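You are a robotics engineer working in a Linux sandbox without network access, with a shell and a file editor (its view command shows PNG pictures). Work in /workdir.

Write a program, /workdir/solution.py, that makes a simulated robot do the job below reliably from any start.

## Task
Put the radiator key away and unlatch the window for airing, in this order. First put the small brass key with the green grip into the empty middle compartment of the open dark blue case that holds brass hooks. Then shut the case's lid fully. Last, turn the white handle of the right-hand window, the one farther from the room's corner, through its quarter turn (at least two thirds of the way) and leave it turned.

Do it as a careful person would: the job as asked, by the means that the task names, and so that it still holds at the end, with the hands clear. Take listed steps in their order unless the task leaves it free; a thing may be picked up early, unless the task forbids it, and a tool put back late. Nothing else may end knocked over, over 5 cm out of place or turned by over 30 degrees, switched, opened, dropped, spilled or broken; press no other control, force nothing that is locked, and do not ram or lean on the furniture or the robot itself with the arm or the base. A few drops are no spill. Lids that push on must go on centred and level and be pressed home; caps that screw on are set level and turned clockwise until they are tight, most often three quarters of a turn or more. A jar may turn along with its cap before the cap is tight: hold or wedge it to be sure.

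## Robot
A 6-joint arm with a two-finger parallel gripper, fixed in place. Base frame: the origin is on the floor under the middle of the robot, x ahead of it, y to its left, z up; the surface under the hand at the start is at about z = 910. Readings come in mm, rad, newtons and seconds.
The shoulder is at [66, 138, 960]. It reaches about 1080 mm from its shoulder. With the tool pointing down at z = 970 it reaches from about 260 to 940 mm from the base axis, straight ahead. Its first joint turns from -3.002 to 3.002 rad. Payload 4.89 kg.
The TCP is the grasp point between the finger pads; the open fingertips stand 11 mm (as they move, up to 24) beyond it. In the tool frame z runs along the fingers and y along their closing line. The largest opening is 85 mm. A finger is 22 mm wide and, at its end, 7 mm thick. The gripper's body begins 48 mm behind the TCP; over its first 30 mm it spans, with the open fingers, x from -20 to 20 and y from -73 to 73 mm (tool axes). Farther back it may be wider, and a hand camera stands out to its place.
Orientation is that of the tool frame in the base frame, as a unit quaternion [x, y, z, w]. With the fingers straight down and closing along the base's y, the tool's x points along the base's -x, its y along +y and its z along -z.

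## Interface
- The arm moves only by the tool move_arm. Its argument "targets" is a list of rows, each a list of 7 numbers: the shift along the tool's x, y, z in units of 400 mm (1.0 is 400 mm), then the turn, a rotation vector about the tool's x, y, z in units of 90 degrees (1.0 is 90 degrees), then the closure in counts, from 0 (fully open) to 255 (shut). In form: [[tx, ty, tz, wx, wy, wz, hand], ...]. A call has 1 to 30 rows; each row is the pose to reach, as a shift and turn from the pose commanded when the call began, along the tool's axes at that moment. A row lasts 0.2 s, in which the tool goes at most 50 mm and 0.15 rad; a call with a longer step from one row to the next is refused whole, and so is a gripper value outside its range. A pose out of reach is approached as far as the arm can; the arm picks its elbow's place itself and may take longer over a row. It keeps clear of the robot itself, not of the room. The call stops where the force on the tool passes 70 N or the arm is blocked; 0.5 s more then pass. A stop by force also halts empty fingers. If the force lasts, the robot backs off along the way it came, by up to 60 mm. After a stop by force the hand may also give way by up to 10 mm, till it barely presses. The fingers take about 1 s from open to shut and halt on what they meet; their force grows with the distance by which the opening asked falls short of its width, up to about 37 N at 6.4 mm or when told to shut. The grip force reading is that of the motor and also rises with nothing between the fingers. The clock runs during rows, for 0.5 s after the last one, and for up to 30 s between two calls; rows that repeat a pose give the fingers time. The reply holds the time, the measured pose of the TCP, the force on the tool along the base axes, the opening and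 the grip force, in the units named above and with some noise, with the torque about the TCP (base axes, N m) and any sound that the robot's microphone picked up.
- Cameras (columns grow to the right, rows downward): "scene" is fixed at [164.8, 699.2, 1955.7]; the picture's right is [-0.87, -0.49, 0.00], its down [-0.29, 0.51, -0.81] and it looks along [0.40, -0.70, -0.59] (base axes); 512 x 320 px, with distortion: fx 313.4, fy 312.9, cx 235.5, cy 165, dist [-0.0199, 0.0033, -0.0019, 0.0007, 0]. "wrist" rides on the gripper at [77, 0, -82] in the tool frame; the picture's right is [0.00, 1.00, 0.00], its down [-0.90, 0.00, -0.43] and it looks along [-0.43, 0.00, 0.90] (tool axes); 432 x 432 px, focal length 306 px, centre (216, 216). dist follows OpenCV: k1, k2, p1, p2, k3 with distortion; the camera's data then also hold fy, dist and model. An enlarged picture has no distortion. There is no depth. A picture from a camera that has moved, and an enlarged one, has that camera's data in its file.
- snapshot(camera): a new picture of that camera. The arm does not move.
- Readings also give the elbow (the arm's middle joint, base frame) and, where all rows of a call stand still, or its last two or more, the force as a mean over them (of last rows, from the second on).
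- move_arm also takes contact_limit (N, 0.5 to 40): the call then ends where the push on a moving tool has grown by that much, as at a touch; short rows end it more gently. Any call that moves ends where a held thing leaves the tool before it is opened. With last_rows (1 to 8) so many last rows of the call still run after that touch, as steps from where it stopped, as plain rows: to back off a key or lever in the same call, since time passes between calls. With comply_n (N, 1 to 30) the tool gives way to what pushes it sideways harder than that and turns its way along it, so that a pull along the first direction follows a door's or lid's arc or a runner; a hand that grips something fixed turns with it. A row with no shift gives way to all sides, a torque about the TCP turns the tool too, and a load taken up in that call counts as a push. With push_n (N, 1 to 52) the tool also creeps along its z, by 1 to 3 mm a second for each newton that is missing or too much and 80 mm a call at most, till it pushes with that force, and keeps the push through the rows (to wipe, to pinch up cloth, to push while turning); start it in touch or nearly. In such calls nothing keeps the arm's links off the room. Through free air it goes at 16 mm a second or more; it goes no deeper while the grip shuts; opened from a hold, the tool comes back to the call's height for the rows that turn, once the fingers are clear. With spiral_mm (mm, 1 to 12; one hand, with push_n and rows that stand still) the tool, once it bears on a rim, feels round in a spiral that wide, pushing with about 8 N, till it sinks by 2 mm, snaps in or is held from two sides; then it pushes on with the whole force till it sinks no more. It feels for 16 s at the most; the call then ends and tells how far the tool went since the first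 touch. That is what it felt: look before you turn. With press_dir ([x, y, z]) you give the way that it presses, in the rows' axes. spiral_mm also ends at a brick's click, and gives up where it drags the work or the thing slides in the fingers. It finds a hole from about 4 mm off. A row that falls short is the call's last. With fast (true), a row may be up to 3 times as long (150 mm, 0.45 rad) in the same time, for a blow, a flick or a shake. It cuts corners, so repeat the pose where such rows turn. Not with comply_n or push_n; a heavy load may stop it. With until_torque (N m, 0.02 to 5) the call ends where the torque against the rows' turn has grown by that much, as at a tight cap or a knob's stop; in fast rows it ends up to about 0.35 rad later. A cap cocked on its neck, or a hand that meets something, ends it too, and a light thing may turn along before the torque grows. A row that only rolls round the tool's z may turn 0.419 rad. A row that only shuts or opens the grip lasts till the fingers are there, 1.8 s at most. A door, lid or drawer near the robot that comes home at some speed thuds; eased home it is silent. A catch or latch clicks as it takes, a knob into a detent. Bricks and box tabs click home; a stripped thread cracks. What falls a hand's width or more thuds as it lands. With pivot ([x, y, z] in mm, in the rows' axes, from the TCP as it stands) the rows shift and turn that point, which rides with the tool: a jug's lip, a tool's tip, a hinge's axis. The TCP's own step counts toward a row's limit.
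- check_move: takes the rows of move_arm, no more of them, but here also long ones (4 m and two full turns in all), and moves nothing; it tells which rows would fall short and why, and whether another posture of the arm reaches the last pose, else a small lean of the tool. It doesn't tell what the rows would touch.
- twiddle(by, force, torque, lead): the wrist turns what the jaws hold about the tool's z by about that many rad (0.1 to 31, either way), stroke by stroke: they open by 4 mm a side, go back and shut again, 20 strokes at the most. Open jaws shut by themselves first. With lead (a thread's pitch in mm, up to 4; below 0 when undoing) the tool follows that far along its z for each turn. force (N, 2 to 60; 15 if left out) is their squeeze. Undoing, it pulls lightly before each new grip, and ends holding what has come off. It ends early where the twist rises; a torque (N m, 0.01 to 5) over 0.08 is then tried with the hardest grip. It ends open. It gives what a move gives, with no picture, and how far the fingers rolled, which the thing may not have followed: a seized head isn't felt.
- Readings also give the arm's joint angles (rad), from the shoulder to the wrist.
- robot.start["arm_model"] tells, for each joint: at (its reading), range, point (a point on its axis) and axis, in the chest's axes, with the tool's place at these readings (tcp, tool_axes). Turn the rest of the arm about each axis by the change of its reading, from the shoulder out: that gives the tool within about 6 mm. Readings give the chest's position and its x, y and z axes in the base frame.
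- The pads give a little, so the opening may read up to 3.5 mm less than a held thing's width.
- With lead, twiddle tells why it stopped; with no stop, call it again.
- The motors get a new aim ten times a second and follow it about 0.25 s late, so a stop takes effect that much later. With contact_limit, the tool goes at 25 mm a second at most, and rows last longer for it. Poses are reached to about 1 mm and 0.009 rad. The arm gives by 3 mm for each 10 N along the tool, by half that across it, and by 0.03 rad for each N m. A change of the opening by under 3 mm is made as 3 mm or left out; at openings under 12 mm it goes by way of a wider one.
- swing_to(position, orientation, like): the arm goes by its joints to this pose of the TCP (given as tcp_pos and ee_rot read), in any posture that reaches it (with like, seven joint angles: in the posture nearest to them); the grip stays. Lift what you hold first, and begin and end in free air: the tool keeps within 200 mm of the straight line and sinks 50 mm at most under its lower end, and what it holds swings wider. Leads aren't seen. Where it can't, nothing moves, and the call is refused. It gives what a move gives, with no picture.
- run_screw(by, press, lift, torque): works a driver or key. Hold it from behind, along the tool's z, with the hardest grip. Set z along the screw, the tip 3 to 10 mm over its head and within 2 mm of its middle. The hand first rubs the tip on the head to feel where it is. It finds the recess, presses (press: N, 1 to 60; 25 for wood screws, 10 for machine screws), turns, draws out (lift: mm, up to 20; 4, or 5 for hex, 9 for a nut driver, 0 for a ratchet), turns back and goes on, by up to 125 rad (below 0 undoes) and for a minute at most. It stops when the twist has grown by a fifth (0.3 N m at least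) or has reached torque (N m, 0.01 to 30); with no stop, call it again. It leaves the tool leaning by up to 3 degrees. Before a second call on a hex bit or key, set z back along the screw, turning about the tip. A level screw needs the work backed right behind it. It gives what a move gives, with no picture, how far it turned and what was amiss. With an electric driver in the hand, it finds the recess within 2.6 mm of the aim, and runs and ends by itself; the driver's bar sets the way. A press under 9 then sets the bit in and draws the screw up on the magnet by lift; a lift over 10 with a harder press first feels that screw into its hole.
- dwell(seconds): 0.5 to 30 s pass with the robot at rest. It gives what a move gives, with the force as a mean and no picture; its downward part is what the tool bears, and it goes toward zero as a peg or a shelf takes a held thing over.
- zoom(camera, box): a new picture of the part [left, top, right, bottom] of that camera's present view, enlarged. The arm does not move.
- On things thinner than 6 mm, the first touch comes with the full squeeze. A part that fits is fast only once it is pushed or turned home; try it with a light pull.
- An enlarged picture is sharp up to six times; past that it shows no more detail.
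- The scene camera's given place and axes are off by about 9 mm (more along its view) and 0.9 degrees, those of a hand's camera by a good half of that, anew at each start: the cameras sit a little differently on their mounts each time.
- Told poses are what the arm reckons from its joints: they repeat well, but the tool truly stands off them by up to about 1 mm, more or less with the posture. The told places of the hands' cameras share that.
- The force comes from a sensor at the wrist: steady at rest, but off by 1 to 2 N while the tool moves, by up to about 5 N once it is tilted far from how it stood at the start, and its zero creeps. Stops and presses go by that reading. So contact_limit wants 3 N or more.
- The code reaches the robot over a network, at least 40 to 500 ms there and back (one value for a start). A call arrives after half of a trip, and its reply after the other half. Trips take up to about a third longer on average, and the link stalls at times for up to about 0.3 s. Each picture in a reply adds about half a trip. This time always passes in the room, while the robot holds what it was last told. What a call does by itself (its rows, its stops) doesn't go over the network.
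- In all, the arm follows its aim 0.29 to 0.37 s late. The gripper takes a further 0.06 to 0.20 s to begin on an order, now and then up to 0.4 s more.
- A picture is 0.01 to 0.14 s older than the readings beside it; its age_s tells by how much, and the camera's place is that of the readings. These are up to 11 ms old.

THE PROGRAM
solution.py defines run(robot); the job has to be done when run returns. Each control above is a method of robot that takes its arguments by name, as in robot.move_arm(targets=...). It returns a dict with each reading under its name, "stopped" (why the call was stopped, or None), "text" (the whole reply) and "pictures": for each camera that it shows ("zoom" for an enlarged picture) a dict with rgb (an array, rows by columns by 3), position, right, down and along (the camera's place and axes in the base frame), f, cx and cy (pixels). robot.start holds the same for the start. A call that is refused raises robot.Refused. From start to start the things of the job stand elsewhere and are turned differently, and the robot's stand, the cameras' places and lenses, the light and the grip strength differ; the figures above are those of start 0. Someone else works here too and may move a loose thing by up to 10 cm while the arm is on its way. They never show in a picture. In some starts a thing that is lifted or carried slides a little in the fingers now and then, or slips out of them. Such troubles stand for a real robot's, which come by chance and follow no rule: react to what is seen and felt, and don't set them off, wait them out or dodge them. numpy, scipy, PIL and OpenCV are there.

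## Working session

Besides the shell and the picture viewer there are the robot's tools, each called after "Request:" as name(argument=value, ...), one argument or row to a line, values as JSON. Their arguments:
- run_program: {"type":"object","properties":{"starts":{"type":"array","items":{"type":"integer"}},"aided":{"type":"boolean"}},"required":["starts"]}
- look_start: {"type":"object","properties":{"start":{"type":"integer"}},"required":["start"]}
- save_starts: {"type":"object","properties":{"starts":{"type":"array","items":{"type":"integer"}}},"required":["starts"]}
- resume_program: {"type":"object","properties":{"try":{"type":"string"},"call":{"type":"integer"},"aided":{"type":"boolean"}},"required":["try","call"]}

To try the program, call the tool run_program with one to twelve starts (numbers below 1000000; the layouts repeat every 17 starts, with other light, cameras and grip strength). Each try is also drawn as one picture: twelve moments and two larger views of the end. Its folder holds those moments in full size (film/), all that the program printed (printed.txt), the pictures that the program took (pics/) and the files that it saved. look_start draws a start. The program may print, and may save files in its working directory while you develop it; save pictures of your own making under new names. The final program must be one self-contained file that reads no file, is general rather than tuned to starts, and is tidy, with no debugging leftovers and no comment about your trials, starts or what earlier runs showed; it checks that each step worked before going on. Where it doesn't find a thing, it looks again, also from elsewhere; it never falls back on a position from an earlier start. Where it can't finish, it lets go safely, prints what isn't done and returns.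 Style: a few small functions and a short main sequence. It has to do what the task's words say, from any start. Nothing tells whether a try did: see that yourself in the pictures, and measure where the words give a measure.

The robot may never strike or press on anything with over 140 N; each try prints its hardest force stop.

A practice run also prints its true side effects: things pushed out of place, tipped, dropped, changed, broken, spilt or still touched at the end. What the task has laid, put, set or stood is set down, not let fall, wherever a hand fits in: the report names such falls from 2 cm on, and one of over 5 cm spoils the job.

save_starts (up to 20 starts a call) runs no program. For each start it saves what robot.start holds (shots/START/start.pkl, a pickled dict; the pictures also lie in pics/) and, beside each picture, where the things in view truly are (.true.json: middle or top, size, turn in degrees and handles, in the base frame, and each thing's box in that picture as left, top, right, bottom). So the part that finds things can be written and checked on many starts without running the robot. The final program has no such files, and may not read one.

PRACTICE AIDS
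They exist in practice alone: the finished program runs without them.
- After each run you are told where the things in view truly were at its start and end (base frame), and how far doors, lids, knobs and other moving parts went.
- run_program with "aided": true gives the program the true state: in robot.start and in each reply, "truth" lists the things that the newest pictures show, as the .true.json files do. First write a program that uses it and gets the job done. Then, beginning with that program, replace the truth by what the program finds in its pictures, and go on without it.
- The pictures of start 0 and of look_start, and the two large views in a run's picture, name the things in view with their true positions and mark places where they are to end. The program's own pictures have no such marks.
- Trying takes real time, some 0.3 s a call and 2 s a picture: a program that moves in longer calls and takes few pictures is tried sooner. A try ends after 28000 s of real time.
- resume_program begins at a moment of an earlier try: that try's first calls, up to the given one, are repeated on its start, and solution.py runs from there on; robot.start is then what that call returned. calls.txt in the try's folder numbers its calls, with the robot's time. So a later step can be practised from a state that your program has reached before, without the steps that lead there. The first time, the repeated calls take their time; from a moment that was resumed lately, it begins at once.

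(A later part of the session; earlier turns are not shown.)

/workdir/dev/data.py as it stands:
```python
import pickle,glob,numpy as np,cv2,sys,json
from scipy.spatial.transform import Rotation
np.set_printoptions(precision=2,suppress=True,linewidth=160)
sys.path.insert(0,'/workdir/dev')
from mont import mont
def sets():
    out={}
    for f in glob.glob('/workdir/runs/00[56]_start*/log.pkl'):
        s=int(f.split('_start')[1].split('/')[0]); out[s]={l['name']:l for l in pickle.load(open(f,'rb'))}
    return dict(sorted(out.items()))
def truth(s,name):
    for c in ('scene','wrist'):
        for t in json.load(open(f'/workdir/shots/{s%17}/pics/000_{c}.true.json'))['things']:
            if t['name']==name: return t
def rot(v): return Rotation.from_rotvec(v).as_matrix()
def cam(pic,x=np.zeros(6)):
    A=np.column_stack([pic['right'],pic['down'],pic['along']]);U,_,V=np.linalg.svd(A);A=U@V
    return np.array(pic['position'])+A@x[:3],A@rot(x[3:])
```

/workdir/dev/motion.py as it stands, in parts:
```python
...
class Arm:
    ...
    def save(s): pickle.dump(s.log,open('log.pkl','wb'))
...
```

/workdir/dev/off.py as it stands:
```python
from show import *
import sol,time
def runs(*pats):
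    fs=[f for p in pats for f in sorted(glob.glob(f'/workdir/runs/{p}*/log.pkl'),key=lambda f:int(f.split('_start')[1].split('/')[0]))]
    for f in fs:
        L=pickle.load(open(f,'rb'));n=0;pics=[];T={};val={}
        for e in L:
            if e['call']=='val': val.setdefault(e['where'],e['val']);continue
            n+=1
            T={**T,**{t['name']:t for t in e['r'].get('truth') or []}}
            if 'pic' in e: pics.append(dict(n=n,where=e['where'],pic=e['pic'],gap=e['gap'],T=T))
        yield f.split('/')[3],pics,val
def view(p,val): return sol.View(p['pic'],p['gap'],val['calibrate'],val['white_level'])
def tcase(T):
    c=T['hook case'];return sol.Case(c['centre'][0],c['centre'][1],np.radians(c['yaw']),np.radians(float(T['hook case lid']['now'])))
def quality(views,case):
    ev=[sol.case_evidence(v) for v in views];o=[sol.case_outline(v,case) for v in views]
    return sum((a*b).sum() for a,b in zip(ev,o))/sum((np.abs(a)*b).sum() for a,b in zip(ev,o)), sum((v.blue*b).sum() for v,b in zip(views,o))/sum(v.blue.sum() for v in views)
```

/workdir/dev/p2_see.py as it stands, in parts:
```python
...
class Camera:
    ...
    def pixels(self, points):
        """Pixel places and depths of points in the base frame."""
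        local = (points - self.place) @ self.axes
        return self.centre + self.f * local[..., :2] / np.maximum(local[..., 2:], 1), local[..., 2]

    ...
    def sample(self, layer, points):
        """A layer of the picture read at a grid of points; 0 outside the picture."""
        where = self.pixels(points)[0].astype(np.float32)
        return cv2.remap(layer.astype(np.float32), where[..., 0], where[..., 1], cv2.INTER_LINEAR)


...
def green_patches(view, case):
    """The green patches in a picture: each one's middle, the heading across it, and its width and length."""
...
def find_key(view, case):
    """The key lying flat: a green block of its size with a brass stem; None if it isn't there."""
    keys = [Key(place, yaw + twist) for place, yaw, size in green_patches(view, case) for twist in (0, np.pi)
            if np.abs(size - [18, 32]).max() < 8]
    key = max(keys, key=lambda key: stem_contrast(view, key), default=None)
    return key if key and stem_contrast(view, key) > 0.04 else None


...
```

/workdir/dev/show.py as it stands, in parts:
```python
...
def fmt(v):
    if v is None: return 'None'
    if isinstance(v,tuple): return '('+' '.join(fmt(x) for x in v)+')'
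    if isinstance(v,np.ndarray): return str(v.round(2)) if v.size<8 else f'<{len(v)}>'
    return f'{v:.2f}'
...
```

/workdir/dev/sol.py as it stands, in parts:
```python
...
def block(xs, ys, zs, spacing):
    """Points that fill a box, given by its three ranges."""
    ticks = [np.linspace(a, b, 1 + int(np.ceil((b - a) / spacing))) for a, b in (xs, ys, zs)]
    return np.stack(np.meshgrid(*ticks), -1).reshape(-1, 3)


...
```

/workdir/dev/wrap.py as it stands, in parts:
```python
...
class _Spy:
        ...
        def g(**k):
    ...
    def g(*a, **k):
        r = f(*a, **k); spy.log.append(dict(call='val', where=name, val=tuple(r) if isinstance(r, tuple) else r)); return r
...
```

```bash
cd /workdir/dev; cat > t19.py <<'E'
from off import *
import cv2
from PIL import Image
rows=[]
for name,pics,val in runs(*sys.argv[1:]):
    P=[p for p in pics if 20<p['T']['radiator key']['tilt']<160][:8];row=[]
    print(name,P[0]['T']['radiator key'])
    for p in P:
        v=view(p,val);c=np.array(p['T']['radiator key']['centre']);uv,d=v.pixels(c);uv=uv.astype(int);h=int(40*v.f/d)
        im=np.pad(p['pic']['rgb'],((200,200),(200,200),(0,0)));g=np.pad(v.green,200);uv=np.clip(uv,-100,500)+200
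        a=im[uv[1]-h:uv[1]+h,uv[0]-h:uv[0]+h];b=a.copy();b[g[uv[1]-h:uv[1]+h,uv[0]-h:uv[0]+h]]=(255,0,255)
        row.append(cv2.resize(np.vstack([a,b]),(150,300),interpolation=cv2.INTER_NEAREST))
        ar=sol.block((-12,12),(-12,12),(15,15),1)[None]
        print('  ',p['where'][-12:],fmt(sol.find_key(v,tcase(p['T']))),[(pl[:2].round(),s.round(),round(float(v.sample(v.brass,pl+ar).mean()),2)) for pl,y,s in sol.green_patches(v,tcase(p['T']))])
    rows.append(np.hstack(row+[row[0]*0]*(8-len(row))))
Image.fromarray(np.vstack(rows)).save('/tmp/m.png')
E
rm -f /tmp/m.png; python3 t19.py 020_start4015 020_start4010; ls /tmp/m.png; for s in 4002 4005; do python3 show.py 020_start$s 10 19 | grep -v PIC | cut -c1-230; done
```

```text
020_start4015 {'name': 'radiator key', 'centre': [536.0, 231.0, 926.0], 'size': [40.0, 32.0, 10.0], 'yaw': 178.0, 'tilt': 90, 'foot_top_z': [910.0, 942.0]}
   w_key/survey None []
   w_key/survey None [(array([553., 240.]), array([ 9., 20.]), 0.0)]
   w_key/survey None [(array([550., 239.]), array([ 8., 14.]), 0.01)]
   w_key/survey None [(array([550., 238.]), array([ 7., 13.]), 0.01)]
   w_key/survey None []
   w_key/survey None []
   w_key/survey None [(array([557., 239.]), array([ 7., 13.]), 0.0)]
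   w_key/survey None []
020_start4010 {'name': 'radiator key', 'centre': [390.0, -353.0, 938.0], 'size': [40.0, 32.0, 10.0], 'yaw': 90.0, 'tilt': 44, 'foot_top_z': [920.0, 955.0]}
   w_key/survey None []
   w_key/survey ([ 391.16 -366.41  919.  ] 1.61 1.00) [(array([ 391., -366.]), array([12., 34.]), 0.01)]
   w_key/survey None []
   w_key/survey None []
   y/watch_case ([ 389.87 -364.97  919.  ] 1.64 1.00) [(array([ 390., -365.]), array([13., 35.]), 0.03)]
   approach_key ([ 387.31 -361.07  919.  ] 1.61 1.00) [(array([ 387., -361.]), array([17., 35.]), 0.11)]
   approach_key None [(array([ 386., -362.]), array([16., 37.]), 0.17)]
   w_key/survey None []
/tmp/m.png
10 watch_case 21.5 [375.1, -144.5, 1199.7] g 85.3  key:[496, 9, 915],-17,t0 case:[375, -136, 928],18,t0 lid:100.0 handle:0.0
      = case_match 0.87
      = fit_case (374.11 -135.26 0.32 1.72)
13 draw_key_clear 30.8 [503.5, 70.7, 1154.3] g 0.0  
14 draw_key_clear/touch 37.8 [491.5, 33.3, 1023.4] g 0.0  
15 draw_key_clear/touch 43.2 [484.2, 9.5, 944.8] g 0.0 stopped in row 23: the force on the tool changed by as much as was ask 
16 draw_key_clear 46.0 [512.8, 1.9, 945.8] g 0.0  key:[514, 4, 915],-16,t0 case:[375, -136, 928],18,t0 lid:100.0 handle:0.0
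17 draw_key_clear 48.0 [515.9, 10.2, 974.6] g 0.0  
18 back_off 51.2 [531.3, 64.1, 1154.7] g 0.0  
19 survey/grip 53.8 [531.3, 64.0, 1154.6] g 84.8  
10 watch_case 21.5 [332.1, -222.8, 1200.2] g 85.1  key:[388, -63, 915],-171,t0 case:[340, -216, 928],-89,t0 lid:100.0 handle:0.0
      = case_match 0.84
      = fit_case (339.82 -217.04 -1.54 1.73)
13 draw_key_clear 28.8 [389.1, 0.3, 1154.2] g 0.0  
14 draw_key_clear/touch 35.6 [396.6, -41.0, 1022.7] g 0.0  
15 draw_key_clear/touch 40.8 [401.6, -64.2, 945.0] g 0.0 stopped in row 23: the force on the tool changed by as much as was ask 
16 draw_key_clear 43.3 [418.5, -39.2, 945.5] g 0.0  key:[389, -61, 915],-171,t0 case:[340, -216, 928],-89,t0 lid:100.0 handle:0.0
17 draw_key_clear 45.1 [416.1, -30.4, 974.8] g 0.0  
18 back_off 48.0 [405.8, 24.8, 1155.1] g 0.0  
19 survey/grip 50.4 [405.8, 24.8, 1155.1] g 85.1  
```

View /tmp/m.png

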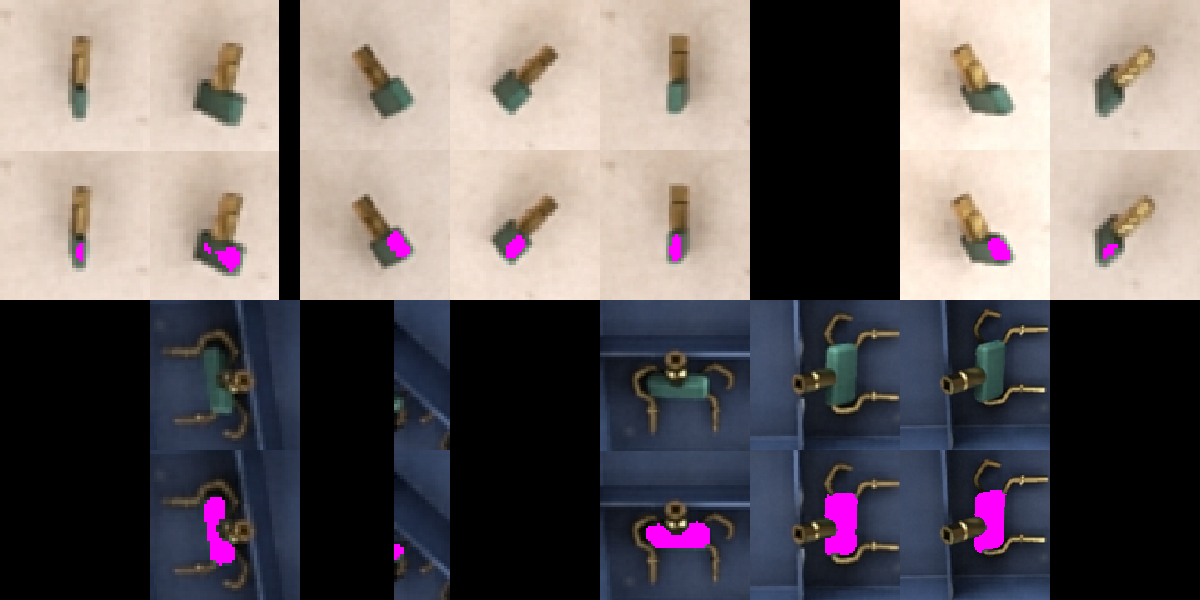

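```bash
cd /workdir/dev; cat > t21.py <<'E'
from off import *
ok=[]
for name,pics,val in runs('010','011','012','014','015','016','019','020'):
    for p in pics:
        if 'survey' not in p['where'] and 'approach' not in p['where']: continue
        v=view(p,val);k=p['T']['radiator key'];case=tcase(p['T'])
        for pl,yaw,size in sol.green_patches(v,case):
            far=np.linalg.norm(pl-k['centre'])>40;odd=20<k['tilt']<160
            g=pl+sol.block((-20,20),(-20,20),(10,10),1)[None];c=pl+sol.block((-2,2),(-2,2),(0,0),1)[None]
            b,gr=round(float(v.sample(v.brass,g).mean()),3),round(float(v.sample(v.grey,c).mean()),2)
            if far and size[1]<45 and 'survey' in p['where']: print(name,'FALSE',pl[:2].round(),size.round(),b,gr)
            elif not far: ok.append((odd,b,gr))
ok=np.array(ok)
for o in (0,1): print(o,np.percentile(ok[ok[:,0]==o][:,1:],[0,5,50,95,100],axis=0).T)
E
python3 t21.py
```

```text
014_start2005 FALSE [ 384. -467.] [ 4. 29.] 0.0 0.26
014_start2005 FALSE [ 384. -469.] [ 4. 35.] 0.0 0.28
015_start2005 FALSE [ 385. -466.] [ 4. 29.] 0.0 0.26
016_start2005 FALSE [633.  67.] [ 8. 23.] 0.0 0.8
016_start2005 FALSE [ 304. -452.] [12. 44.] 0.0 0.22
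016_start2005 FALSE [632.  67.] [ 8. 23.] 0.0 0.77
016_start2005 FALSE [633.  67.] [ 9. 22.] 0.0 0.79
016_start2022 FALSE [634.  70.] [ 8. 20.] 0.001 0.81
016_start2022 FALSE [634.  69.] [ 7. 22.] 0.004 0.84
016_start2022 FALSE [635.  70.] [ 8. 21.] 0.0 0.78
0 [[0.   0.01 0.05 0.12 0.18]
 [0.17 0.29 0.53 0.7  0.92]]
1 [[0.02 0.02 0.05 0.12 0.13]
 [0.18 0.22 0.37 0.54 0.6 ]]
```

```bash
cd /workdir/dev; cat build.sh; wc -l p*.py; cat p1_head.py p2_see.py
```

```text
#!/bin/bash
cd /workdir/dev
cat p1_head.py p2_see.py p3_handle.py p4_hand.py p5_job.py > sol.py
if [ "$1" = final ]; then cp sol.py ../solution.py; else cat sol.py wrap.py > ../solution.py; fi
if [ "$1" = drop ]; then echo "_DROP = ($2, $3)" >> ../solution.py; fi
python3 -c "import sol" && wc -l sol.py
  144 p1_head.py
  265 p2_see.py
   44 p3_handle.py
  115 p4_hand.py
  345 p5_job.py
    7 pics.py
  920 total
"""Put the radiator key into the hook case, shut the case and unlatch the right-hand window.

Lengths are in mm and angles in rad. A pose is [x, y, z, yaw, pitch, roll]: with all three angles
zero the fingers point down and the hand camera is on the robot's side.
"""
from itertools import product
from typing import NamedTuple

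import cv2
import numpy as np
from scipy.optimize import least_squares, minimize
from scipy.spatial import cKDTree
from scipy.spatial.transform import Rotation

X, Y, Z = np.eye(3)
QUARTER = np.pi / 2
WORKTOP = 910.0                 # height of the worktop
WORKTOP_FRONT = 200.0           # nothing nearer the robot than this stands on it
CASE_FLOOR, LID_TOP = 4, 40     # heights over the worktop
CLEAR = WORKTOP + 245           # a TCP this high passes over the open lid and the work light


class Trouble(Exception):
    """A step cannot be finished."""


class NoRoom(Trouble):
    """The hand cannot get where it should without touching something."""


# ---------------------------------------------------------------- geometry

def turn(vector):
    return Rotation.from_rotvec(vector).as_matrix()


def tool_axes(pose):
    return turn(Z * pose[3]) @ turn(Y * (pose[4] + np.pi)) @ turn(Z * pose[5])


def wrap(angle):
    return (angle + np.pi) % (2 * np.pi) - np.pi


def block(xs, ys, zs, spacing):
    """Points that fill a box, given by its three ranges."""
    ticks = [np.linspace(a, b, 1 + int(np.ceil((b - a) / spacing))) for a, b in (xs, ys, zs)]
    return np.stack(np.meshgrid(*ticks), -1).reshape(-1, 3)


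def tip_length(gap):
    """How far the fingertips stand beyond the TCP: they swing forward as they shut."""
    return np.sqrt(57.1 ** 2 - (gap / 2 - 5) ** 2) - 32.7


def hand_balls(gap):
    """Balls [x, y, z, radius] in the tool frame that cover the fingers, the body and what is fixed to it."""
    tip, half = tip_length(gap), gap / 2
    chain = np.array([[7, half + 3.5, tip - 4, 4], [7, half + 4, tip - 13, 4.5], [5, half + 7, tip - 22, 7.5],
                      [5, half + 8, tip - 40, 9], [8, half + 13, tip - 54, 13], [6, 46 + gap / 8, -70, 16],
                      [5, 35, -90, 18]])
    finger = np.vstack([np.linspace(a, b, 3) for a, b in zip(chain, chain[1:])])
    fingers = [finger * [sx, sy, 1, 1] for sx, sy in product((1, -1), repeat=2)]
    body = np.linspace([0, 0, -95, 39], [0, 0, -260, 42], 9)
    camera = np.linspace([82, 0, -95, 30], [40, 0, -130, 22], 3)
    box = [[-44, y, z, 13] for y, z in product((-8, 8), (-92, -112))]
    return np.vstack([*fingers, body, camera, box])


def wrist_place(pose):
    return pose[:3] - 242 * tool_axes(pose)[:, 2]


def shoulder_turn(pose):
    """The first joint's angle at this pose."""
    x, y, _ = wrist_place(pose) - 60 * X
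    return np.arctan2(y, x) - np.arcsin(min(134 / np.hypot(x, y), 1))


def shoulder_reach(pose):
    """How far ahead the shoulder's housing, which hangs lower than the worktop, stands at this pose."""
    angle = shoulder_turn(pose)
    return 60 - 200 * np.sin(angle) + 33 * np.cos(angle)


def hand_pose(place, yaw, pitch=0):
    """A pose over the worktop, its yaw unwrapped so as to lie within the last joint's range."""
    middle = shoulder_turn(np.array([*place, yaw, pitch, 0]))
    return np.array([*place, middle + wrap(yaw - middle), pitch, 0])


def raised(pose, z):
    """The pose shifted along the fingers to the height z."""
    along = tool_axes(pose)[:, 2]
    return np.r_[pose[:3] + along * (z - pose[2]) / along[2], pose[3:]]


def clearance(obstacles, poses, balls):
    """The least distance from the hand's balls and the wrist to the obstacles, over all the poses."""
    least = np.inf
    for pose in poses:
        axes, side = tool_axes(pose), turn(Z * shoulder_turn(pose)) @ Y
        knuckle = wrist_place(pose) - 100 * np.cross(axes[:, 2], side)
        wrist = np.linspace(knuckle + 40 * side, knuckle - 170 * side, 6)
        middles = np.vstack([pose[:3] + balls[:, :3] @ axes.T, wrist])
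        least = min(least, (obstacles.query(middles)[0] - np.r_[balls[:, 3], [48] * 6]).min())
    return least


class Case(NamedTuple):
    """The hook case: its middle, heading of its long side (hinge on the left), lid angle."""
    x: float
    y: float
    yaw: float
    lid: float

    def to_base(self, points):
        return np.asarray(points) @ turn(Z * self.yaw).T + [self.x, self.y, WORKTOP]

    def to_own(self, points):
        return (np.asarray(points) - [self.x, self.y, WORKTOP]) @ turn(Z * self.yaw)

    def on_lid(self, points):
        """Points given as [along the hinge, away from the hinge, above the lid], in the base frame."""
        return self.to_base(np.asarray(points) * [1, -1, 1] @ turn(-X * self.lid).T + [0, 67, 38])

    def points(self):
        """Points on the walls, the dividers and the lid."""
        walls = [block((-110, 110), (v, v), (5, 35), 4) for v in (-63.5, 63.5)]
        walls += [block((u, u), (-65, 65), (5, 35), 4) for u in (-108.5, -36.5, 36.5, 108.5)]
        lid = [block((-110, 110), (0, 135), (0, 0), 5), block((-25, 25), (135, 154), (0, 0), 5)]
        return np.vstack([self.to_base(np.vstack(walls)), self.on_lid(np.vstack(lid))])


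class Key(NamedTuple):
    """The radiator key: middle of its green grip, heading of its stem, and whether it lies flat."""
    place: np.ndarray
    yaw: float
    flat: bool = True

    def to_base(self, points):
        return np.asarray(points) @ turn(Z * self.yaw).T + self.place


# ---------------------------------------------------------------- seeing

CAMERA_PLACE = np.array([77, 0, -81])
CAMERA_AXES = np.array([[0, 1, 0], [-0.9026, 0, -0.4305], [-0.4305, 0, 0.9026]]).T


class Camera:
    """The hand camera of one picture; mount is its shift (mm) and tilt (mrad) from the told place."""

    def __init__(self, picture, mount):
        told = np.column_stack([picture["right"], picture["down"], picture["along"]])
        self.place = picture["position"] + told @ mount[:3]
        self.axes = told @ turn([mount[3] / 1000, mount[4] / 1000, 0])
        self.tool = told @ CAMERA_AXES.T
        self.tcp = picture["position"] - self.tool @ CAMERA_PLACE
        self.f, self.centre = picture["f"], np.array([picture["cx"], picture["cy"]]) - 0.5

    def pixels(self, points):
        """Pixel places and depths of points in the base frame."""
        local = (points - self.place) @ self.axes
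        return self.centre + self.f * local[..., :2] / np.maximum(local[..., 2:], 1), local[..., 2]

    def on_level(self, pixel, z):
        """Where the ray through a pixel meets the level z."""
        ray = self.axes @ [*(pixel - self.centre) / self.f, 1]
        return self.place + ray * (z - self.place[2]) / min(ray[2], -1e-3)

    def sample(self, layer, points):
        """A layer of the picture read at a grid of points; 0 outside the picture."""
        where = self.pixels(points)[0].astype(np.float32)
        return cv2.remap(layer.astype(np.float32), where[..., 0], where[..., 1], cv2.INTER_LINEAR)


class View(Camera):
    """A picture with masks of what the fingers leave open and of the colours that matter."""

    def __init__(self, picture, gap, mount, white):
        super().__init__(picture, mount)
        hidden = np.zeros(picture["rgb"].shape[:2], np.uint8)
        balls = hand_balls(gap)
        balls = balls[balls[:, 2] > -80]
        for middle, depth, radius in zip(*self.pixels(self.tcp + balls[:, :3] @ self.tool.T), balls[:, 3]):
            cv2.circle(hidden, middle.astype(int).tolist(), int(self.f * (radius + 2) / depth), 1, -1)
        rgb = cv2.GaussianBlur(picture["rgb"].astype(np.float32), (0, 0), 0.7) / np.float32(white)
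        r, g, b = np.moveaxis(rgb, 2, 0)
        self.open, self.grey, self.warmth = hidden == 0, rgb.mean(2), (r - b) / (r + b + 0.1)
        self.blue = (b - r > 0.012 + 0.12 * self.grey) & (b - g > 0.7 * (g - r)) & self.open
        self.green = (g - r > 0.1 * (g + r + 0.1)) & (b - g < 0.3 * (g - r)) & (b - r > 0.3 * (g - r))
        self.brass = (self.warmth > 0.2) & (r >= g)
        self.orange = self.brass & (r - g > 0.085 * (r + g + 0.1)) & self.open


def white_level(pictures):
    """What a neutral grey as bright as the pale beige worktop reads in these pictures."""
    stack = np.array([picture["rgb"] for picture in pictures])
    level = stack.mean(3)
    return np.median(stack[(level > 0.6 * np.median(level)) & (stack.max(3) < 250)], axis=0) * [0.965, 1, 1.04]


def fingertip_marks(pictures):
    """Top row and innermost column of each open finger: the dark shapes that all pictures share."""
    bright = np.max([cv2.GaussianBlur(picture["rgb"], (0, 0), 0.7) for picture in pictures], axis=(0, 3))
    dark = cv2.morphologyEx(np.uint8(bright < 0.6 * np.median(bright)), cv2.MORPH_OPEN, np.ones((3, 3)))
    dark[:240], dark[:, 200:232] = 0, 0
    labels = cv2.connectedComponents(dark)[1]
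    marks = []
    for corner, side in ((labels[400:, :60], 1), (labels[400:, -60:], -1)):
        rows, columns = np.nonzero(labels == np.bincount(corner[corner > 0], minlength=1).argmax())
        marks += [rows.min() - 0.5, side * ((side * columns[rows < rows.min() + 70]).max() + 0.5)]
    return np.array(marks)


def calibrate(pictures, white):
    """The camera's mount, or None. The fingertips give its shift. The last two pictures, taken
    from one place with the hand turned, give its tilt: they must agree about the worktop."""
    marks = fingertip_marks(pictures)
    tips = np.array([[9, -46, 11], [-10, -42.6, 8], [9, 46, 11], [-10, 42.6, 8]])

    def finger_misfit(mount):
        camera = Camera(pictures[0], mount)
        return camera.pixels(camera.tcp + tips @ camera.tool.T)[0][range(4), [1, 0, 1, 0]] - marks

    mount = least_squares(lambda m: np.r_[finger_misfit(m), m[3:]], np.zeros(5)).x
    if np.abs(finger_misfit(mount)).max() > 5 or np.linalg.norm(mount) > 30:
        return None
    views = [View(picture, 85, mount, white) for picture in pictures[-2:]]
    below = np.r_[views[0].place[:2], WORKTOP]
    grid = below + block((-200, 200), (-200, 200), (0, 0), 2).reshape(201, 201, 3)
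    shared = np.prod([view.sample(view.open, grid) > 0.99 for view in views], axis=0)
    fade = np.minimum(cv2.distanceTransform(np.pad(np.uint8(shared), 1), cv2.DIST_L2, 3)[1:-1, 1:-1] / 12, 1)
    edges = [view.sample(np.hypot(*np.gradient(view.grey)), grid) * fade for view in views]
    slip = 2 * np.array([*cv2.phaseCorrelate(*edges)[0], 0])
    if np.linalg.norm(slip) > 25:
        return mount
    pair = [views[0].pixels(below)[0], views[1].pixels(below + slip)[0]]

    def misfit(m):
        first, second = (Camera(picture, m).on_level(pixel, WORKTOP) for picture, pixel in zip(pictures[-2:], pair))
        return np.r_[finger_misfit(m), first - second, m[3:] / 10]

    return least_squares(misfit, mount).x


BODY = block((-110, 110), (-65, 65), (0, 36), 37)
LID = block((-110, 110), (3, 135), (0, 0), 37)
TAB = block((-25, 25), (134, 153), (-2, 2), 60)


def paint(mask, view, points, value):
    where, depth = view.pixels(points)
    if (depth > 10).sum() > 2:
        cv2.fillConvexPoly(mask, cv2.convexHull(np.int32(where[depth > 10] * 8)), value, shift=3)


def climb(score, start, steps):
    """The values near start that score highest."""
    options = {"initial_simplex": np.eye(len(steps) + 1, len(steps)), "xatol": 0.03, "fatol": 5, "maxfev": 150}
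    best = minimize(lambda k: -score(start + k * steps), np.zeros(len(steps)), method="Nelder-Mead", options=options)
    return start + best.x * steps


def first_guesses(views, masks, height):
    """Places and headings [x, y, yaw] round the biggest patch in the masks; none if there is no such patch."""
    patches = []
    for view, mask in zip(views, masks):
        _, _, stats, middles = cv2.connectedComponentsWithStats(np.uint8(mask))
        places = [view.on_level(middle, WORKTOP + height) for middle in middles[1:]]
        patches += [(area, x, y) for area, (x, y, _) in zip(stats[1:, 4], places) if area > 500 and x > WORKTOP_FRONT]
    shifts = list(product((-35, 0, 35), (-35, 0, 35), np.radians(np.arange(-180, 180, 15))))
    return np.add(shifts, [*max(patches)[1:], 0]) if patches else []


def case_outline(view, case):
    """The pixels that would be blue if the case stood so."""
    mask = np.zeros(view.grey.shape, np.uint8)
    paint(mask, view, case.to_base(BODY), 1)
    hinge, above = case.on_lid([[0, 0, 0], [0, 0, 1]])
    if (view.place - hinge) @ (above - hinge) > 0:
        paint(mask, view, case.on_lid(LID), 0)
    paint(mask, view, case.on_lid(TAB), 1)
    return mask


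def case_evidence(view):
    """Per pixel: 1 speaks for the case, -1 against it, 0 where a finger or its contents may hide it."""
    neutral = ~view.open | view.brass | view.green
    return np.select([view.blue, neutral, view.grey < 0.3], [1, 0, -0.2], -1).astype(np.float32)


def case_match(views, case):
    """From 1 down: how well the case accounts for the blue in and next to its outline."""
    agreeing, compared = 0, 0
    for view in views:
        outline, evidence = case_outline(view, case), case_evidence(view)
        beside = view.blue & (cv2.dilate(outline, np.ones((31, 31))) > outline)
        agreeing += (evidence * outline).sum() - 2 * beside.sum()
        compared += np.abs(evidence * outline).sum()
    return agreeing / max(compared, 3000)


def fit_case(views, guesses):
    """Refine the best of the guesses, either way round; None if it doesn't match the blue that shows."""
    evidence = [case_evidence(view) for view in views]

    def score(case):
        return sum(cv2.sumElems(layer * case_outline(view, case))[0] for view, layer in zip(views, evidence))

    def refine(case):
        for _ in range(2):
            swung = [case._replace(lid=lid) for lid in np.radians(np.arange(0, 117, 3))]
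            case = max([case, *swung], key=lambda other: score(other) - 100 * abs(other.lid - case.lid))
            case = Case(*climb(lambda values: score(Case(*values)), case, [8, 8, 0.08, 0.08]))
        return case

    fits = [refine(max(guesses, key=score))]
    for _ in range(2):
        fits.append(refine(fits[-1]._replace(yaw=wrap(fits[-1].yaw + np.pi))))
    case = max(fits, key=score)
    return case if case_match(views, case) > 0.5 else None


def find_case(views):
    """The case, from the biggest dark blue patch over the worktop; None if it isn't there."""
    guesses = [Case(*guess, lid=1.7) for guess in first_guesses(views, [view.blue for view in views], 20)]
    return fit_case(views, guesses) if guesses else None


def stem_contrast(view, key):
    """How much more like brass the picture is where the key's stem should lie than beside it."""
    stem, left, right = (view.sample(view.warmth, key.to_base(block((11, 31), (y - 4, y + 4), (0, 0), 1)[None]))
                         for y in (0, 11, -11))
    return stem.mean() - max(np.median(left), np.median(right))


def green_patches(view, case):
    """The green patches in a picture: each one's middle, the heading across it, and its width and length."""
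    joined = cv2.morphologyEx(np.uint8(view.green), cv2.MORPH_CLOSE, np.ones((11, 11)))
    count, labels, stats, middles = cv2.connectedComponentsWithStats(joined)
    for label in range(1, count):
        left, top, width, height, area = stats[label]
        if area < 25 or min(left, top) < 1 or max(left + width, top + height) >= len(labels):
            continue
        inside = (np.abs(case.to_own(view.on_level(middles[label], WORKTOP + 9))[:2]) < [110, 65]).all()
        place = view.on_level(middles[label], WORKTOP + 5 + CASE_FLOOR * inside)
        grid = place + block((-40, 40), (-40, 40), (0, 0), 1).reshape(81, 81, 3)
        patch = grid[view.sample(labels == label, grid) > 0.5]
        if len(patch) > 80 and place[0] > WORKTOP_FRONT:
            spread, axes = np.linalg.eigh(np.cov(patch[:, :2].T))
            yield patch.mean(0), np.arctan2(axes[1, 0], axes[0, 0]), np.sqrt(12 * spread)


def find_key(view, case):
    """The key lying flat: a green block of its size with a brass stem; None if it isn't there."""
    keys = [Key(place, yaw + twist) for place, yaw, size in green_patches(view, case) for twist in (0, np.pi)
            if np.abs(size - [18, 32]).max() < 8]
    key = max(keys, key=lambda key: stem_contrast(view, key), default=None)
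    return key if key and stem_contrast(view, key) > 0.04 else None


def find_upright_key(views, case):
    """The key standing on its grip or on edge: a green strip with brass next to it; None if there is none."""
    around = block((-12, 12), (-12, 12), (15, 15), 1)[None]
    strips = [(width / length, Key(place, yaw, flat=False))
              for view in views for place, yaw, (width, length) in green_patches(view, case)
              if width < 22 and 24 < length < 42 and view.sample(view.brass, place + around).mean() > 0.03]
    return min(strips, key=lambda strip: strip[0])[1] if strips else None


def find_front(views):
    """The x of the worktop's front edge: where the dark floor gives way to the pale top."""
    grid = block((150, 350), (-250, 250), (WORKTOP, WORKTOP), 2).reshape(251, 101, 3)
    seen = sum((view.sample(view.open, grid) > 0.5).sum(0) for view in views)
    pale = sum((view.sample(view.grey, grid) > 0.6).sum(0) for view in views)
    return max(grid[0, np.argmax(pale > seen / 2 + 10), 0], WORKTOP_FRONT)


# The work light's foot, battery and head, as boxes in its own frame.
LIGHT = [((-70, 70), (-72, 72), (0, 14)), ((-48, 48), (-8, 60), (14, 66)), ((-66, 66), (-68, -40), (14, 173))]


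def find_light(views):
    """Points that fill the orange work light; none if it isn't there."""
    pale = [view.open & ~view.brass & (view.grey > 0.6) for view in views]
    evidence = [np.float32(view.orange) - np.float32(mask) / 2 for view, mask in zip(views, pale)]
    corners = [block(*box, 200) for box in LIGHT]

    def placed(points, stand):
        return points @ turn(Z * stand[2]).T + [stand[0], stand[1], WORKTOP]

    def score(stand):
        total = 0
        for view, layer in zip(views, evidence):
            outline = np.zeros(layer.shape, np.uint8)
            for points, orange in zip(corners, (1, 0, 1)):
                paint(outline, view, placed(points, stand), orange)
            total += cv2.sumElems(layer * outline)[0]
        return total

    guesses = sorted(first_guesses(views, [view.orange for view in views], 60), key=score)
    if not guesses:
        return np.zeros((0, 3))
    stand = max((climb(score, guess, [10, 10, 0.1]) for guess in guesses[-4:]), key=score)
    return placed(np.vstack([block(*box, 6) for box in LIGHT]), stand)
```

```bash
cd /workdir/dev; cat p3_handle.py p4_hand.py
```

```text
# The window handle's edges as seen from the room: two ends [right, down] from its pivot, and their depth.
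HANDLE_EDGES = [(-8, -10, -8, 97, 0), (8, -10, 8, 97, 0), (-6, -13, 6, -13, 0), (-6, 100, 6, 100, 0),
                (-34, -8, -13, -8, 16), (-34, 8, -13, 8, 16), (-36, -6, -36, 6, 16)]


def edge_layer(view, place, direction):
    """Where the picture has edges, however faint, that are crossed by going this way at this place."""
    step = view.pixels(place + direction)[0] - view.pixels(place)[0]
    down, right = np.gradient(np.log(view.grey + 0.1))
    slope = np.abs(right * step[0] + down * step[1]) / np.linalg.norm(step)
    return cv2.GaussianBlur(np.float32(np.minimum(slope / 0.05, 1) * view.open), (0, 0), 0.7)


def edge_vote(layer, edge, step):
    """For each place of the pivot: -1 to 1, by how much more edge lies on this one than beside it."""
    left, top, right, bottom = np.array(edge[:4]) / step
    line = cv2.blur(layer, (int(right - left) | 1, int(bottom - top) | 1))
    middle = np.array([left + right, top + bottom]) / 2
    aside = np.array([0, 7] if top == bottom else [7, 0]) / step
    on, before, after = (cv2.warpAffine(line, np.c_[np.eye(2), side * aside - middle], layer.shape[::-1])
                         for side in (0, -1, 1))
    return np.tanh((on - (before + after) / 2) / 0.3)


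def match_handle(views, middle, reach, step, angle=0):
    """How well the handle, turned by angle on a window that faces the robot, fits at best within
    reach (x, y, z) of middle, and the point of its pivot that lies in the bar."""
    rightward, downward = turn(-X * angle) @ -Y, turn(-X * angle) @ -Z
    right, down = np.meshgrid(*(np.arange(-far - 110, far + 111, step) for far in reach[1:]))
    sheet = middle + right[..., None] * rightward + down[..., None] * downward
    allowed = (np.abs(right) <= reach[1]) & (np.abs(down) <= reach[2])
    layers = [[edge_layer(view, middle, way) for way in (downward, rightward)] for view in views]
    best = (-np.inf, None)
    for depth in np.arange(-reach[0], reach[0] + 1, 2 * step):
        votes = []
        for view, pair in zip(views, layers):
            planes = {back: [view.sample(layer, sheet + X * (depth + back)) for layer in pair] for back in (0, 16)}
            votes += [edge_vote(planes[edge[4]][edge[1] != edge[3]], edge, step) for edge in HANDLE_EDGES]
        fit = np.where(allowed, np.mean(votes, axis=0), -np.inf)
        if fit.max() > best[0]:
            best = (fit.max(), sheet[np.unravel_index(fit.argmax(), fit.shape)] + X * depth)
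    return best


# ---------------------------------------------------------------- moving

def between(poses, mm, rad):
    """The poses along a path, without its first one, in steps no longer than given."""
    steps = []
    for start, end in zip(poses, poses[1:]):
        change = np.subtract(end, start)
        count = max(np.linalg.norm(change[:3]) / mm, np.abs(change[3:]).sum() / rad, 1)
        steps += list(np.linspace(start, end, 1 + int(np.ceil(count)))[1:])
    return steps


class Hand:
    """The arm, its gripper and its camera, commanded in the base frame."""

    def __init__(self, robot):
        self.robot, self.reply, self.opening = robot, robot.start, 85
        heading = -Rotation.from_quat(self.reply["ee_rot"]).apply(X)
        self.pose = hand_pose(self.reply["tcp_pos"], np.arctan2(heading[1], heading[0]))
        self.mount, self.white = None, None

    @property
    def gap(self):
        return self.reply["finger_gap"]

    @property
    def holding(self):
        return self.opening == 0 and self.gap > 5

    def rows(self, poses):
        axes = Rotation.from_quat(self.reply["ee_rot"]).as_matrix()
        return [[*((pose[:3] - self.reply["tcp_pos"]) @ axes / 400).tolist(),
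                 *(Rotation.from_matrix(axes.T @ tool_axes(pose)).as_rotvec() / QUARTER).tolist(), self.counts()]
                for pose in poses]

    def counts(self):
        return int(np.clip(3 * (85 - self.opening), 0, 255))

    def reaches(self, *path):
        steps = between([self.pose, *path], 200, 0.8)
        return "would fall short" not in self.robot.check_move(targets=self.rows(steps))

    def travel(self, path, speed, **guard):
        """Follow a path at speed (mm/s); returns why it was stopped, or None."""
        steps = between([self.pose, *path], speed / 5, 0.12)
        for first in range(0, len(steps), 29):
            part = steps[first:first + 29]
            try:
                self.reply = self.robot.move_arm(targets=self.rows(part + part[-1:]), **guard)
            except self.robot.Refused as refusal:
                return f"refused: {refusal}"
            place, axes = self.reply["tcp_pos"], Rotation.from_quat(self.reply["ee_rot"]).as_matrix()
            nearest = min(between([self.pose, *part], 5, 0.02), key=lambda pose: (
                np.linalg.norm(pose[:3] - place) + 100 * np.linalg.norm(tool_axes(pose) - axes)))
            self.pose = np.r_[place, nearest[3:] if self.reply["stopped"] else part[-1][3:]]
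            if self.reply["stopped"]:
                return self.reply["stopped"]
        return None

    def move(self, *path, speed=200, **guard):
        stopped = self.travel(path, speed, **guard)
        if stopped or np.linalg.norm(self.pose[:3] - path[-1][:3]) > 8:
            raise Trouble(stopped or "a pose was out of reach")

    def touch(self, pose, speed=10, force=5):
        """Feel the way down to a pose and a little beyond; returns how far above it something was met."""
        near, beyond = raised(pose, min(pose[2] + 12, self.pose[2])), raised(pose, pose[2] - 7)
        path = [raised(pose, self.pose[2]), near, *between([near, beyond], speed / 5, 1)]
        return self.pose[2] - pose[2] if self.travel(path, 25, contact_limit=force) else -np.inf

    def rise(self, speed=150):
        if self.pose[2] < CLEAR - 5:
            self.move(raised(self.pose, CLEAR), speed=speed)

    def grip(self, opening):
        self.opening = opening
        self.reply = self.robot.move_arm(targets=[[0, 0, 0, 0, 0, 0, self.counts()]] * 2)

    def picture(self):
        return self.robot.snapshot(camera="wrist")["pictures"]["wrist"]

    def view(self, picture=None):
        return View(picture or self.picture(), self.gap, self.mount, self.white)

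    def pictures_from(self, poses):
        pictures = []
        for pose in poses:
            self.move(np.array(pose, float))
            pictures.append(self.picture())
        return pictures


def camera_at(place, yaw, pitch):
    """The pose that puts the hand camera at this place."""
    pose = np.array([*place, yaw, pitch, 0], float)
    pose[:3] -= tool_axes(pose) @ CAMERA_PLACE
    return pose


def wrist_strain(pose):
    """A small cost for turning the last joint, and a large one near its end."""
    angle = abs(pose[3] - shoulder_turn(pose))
    return angle / 2 + 50 * max(angle - 2.7, 0)


def best_reachable(hand, top, options):
    """Of options (room, cost, path, choice), the choice of the best one whose path the arm can follow."""
    ranked = [(cost - min(room, 20) - min(room, 8), path, choice) for room, cost, path, choice in options
              if room > 2 and max(map(shoulder_reach, path)) < top.front - 5]
    for _, path, choice in sorted(ranked, key=lambda option: option[0])[:30]:
        if hand.reaches(*path):
            return choice
    raise NoRoom("there is no room for the hand")
```

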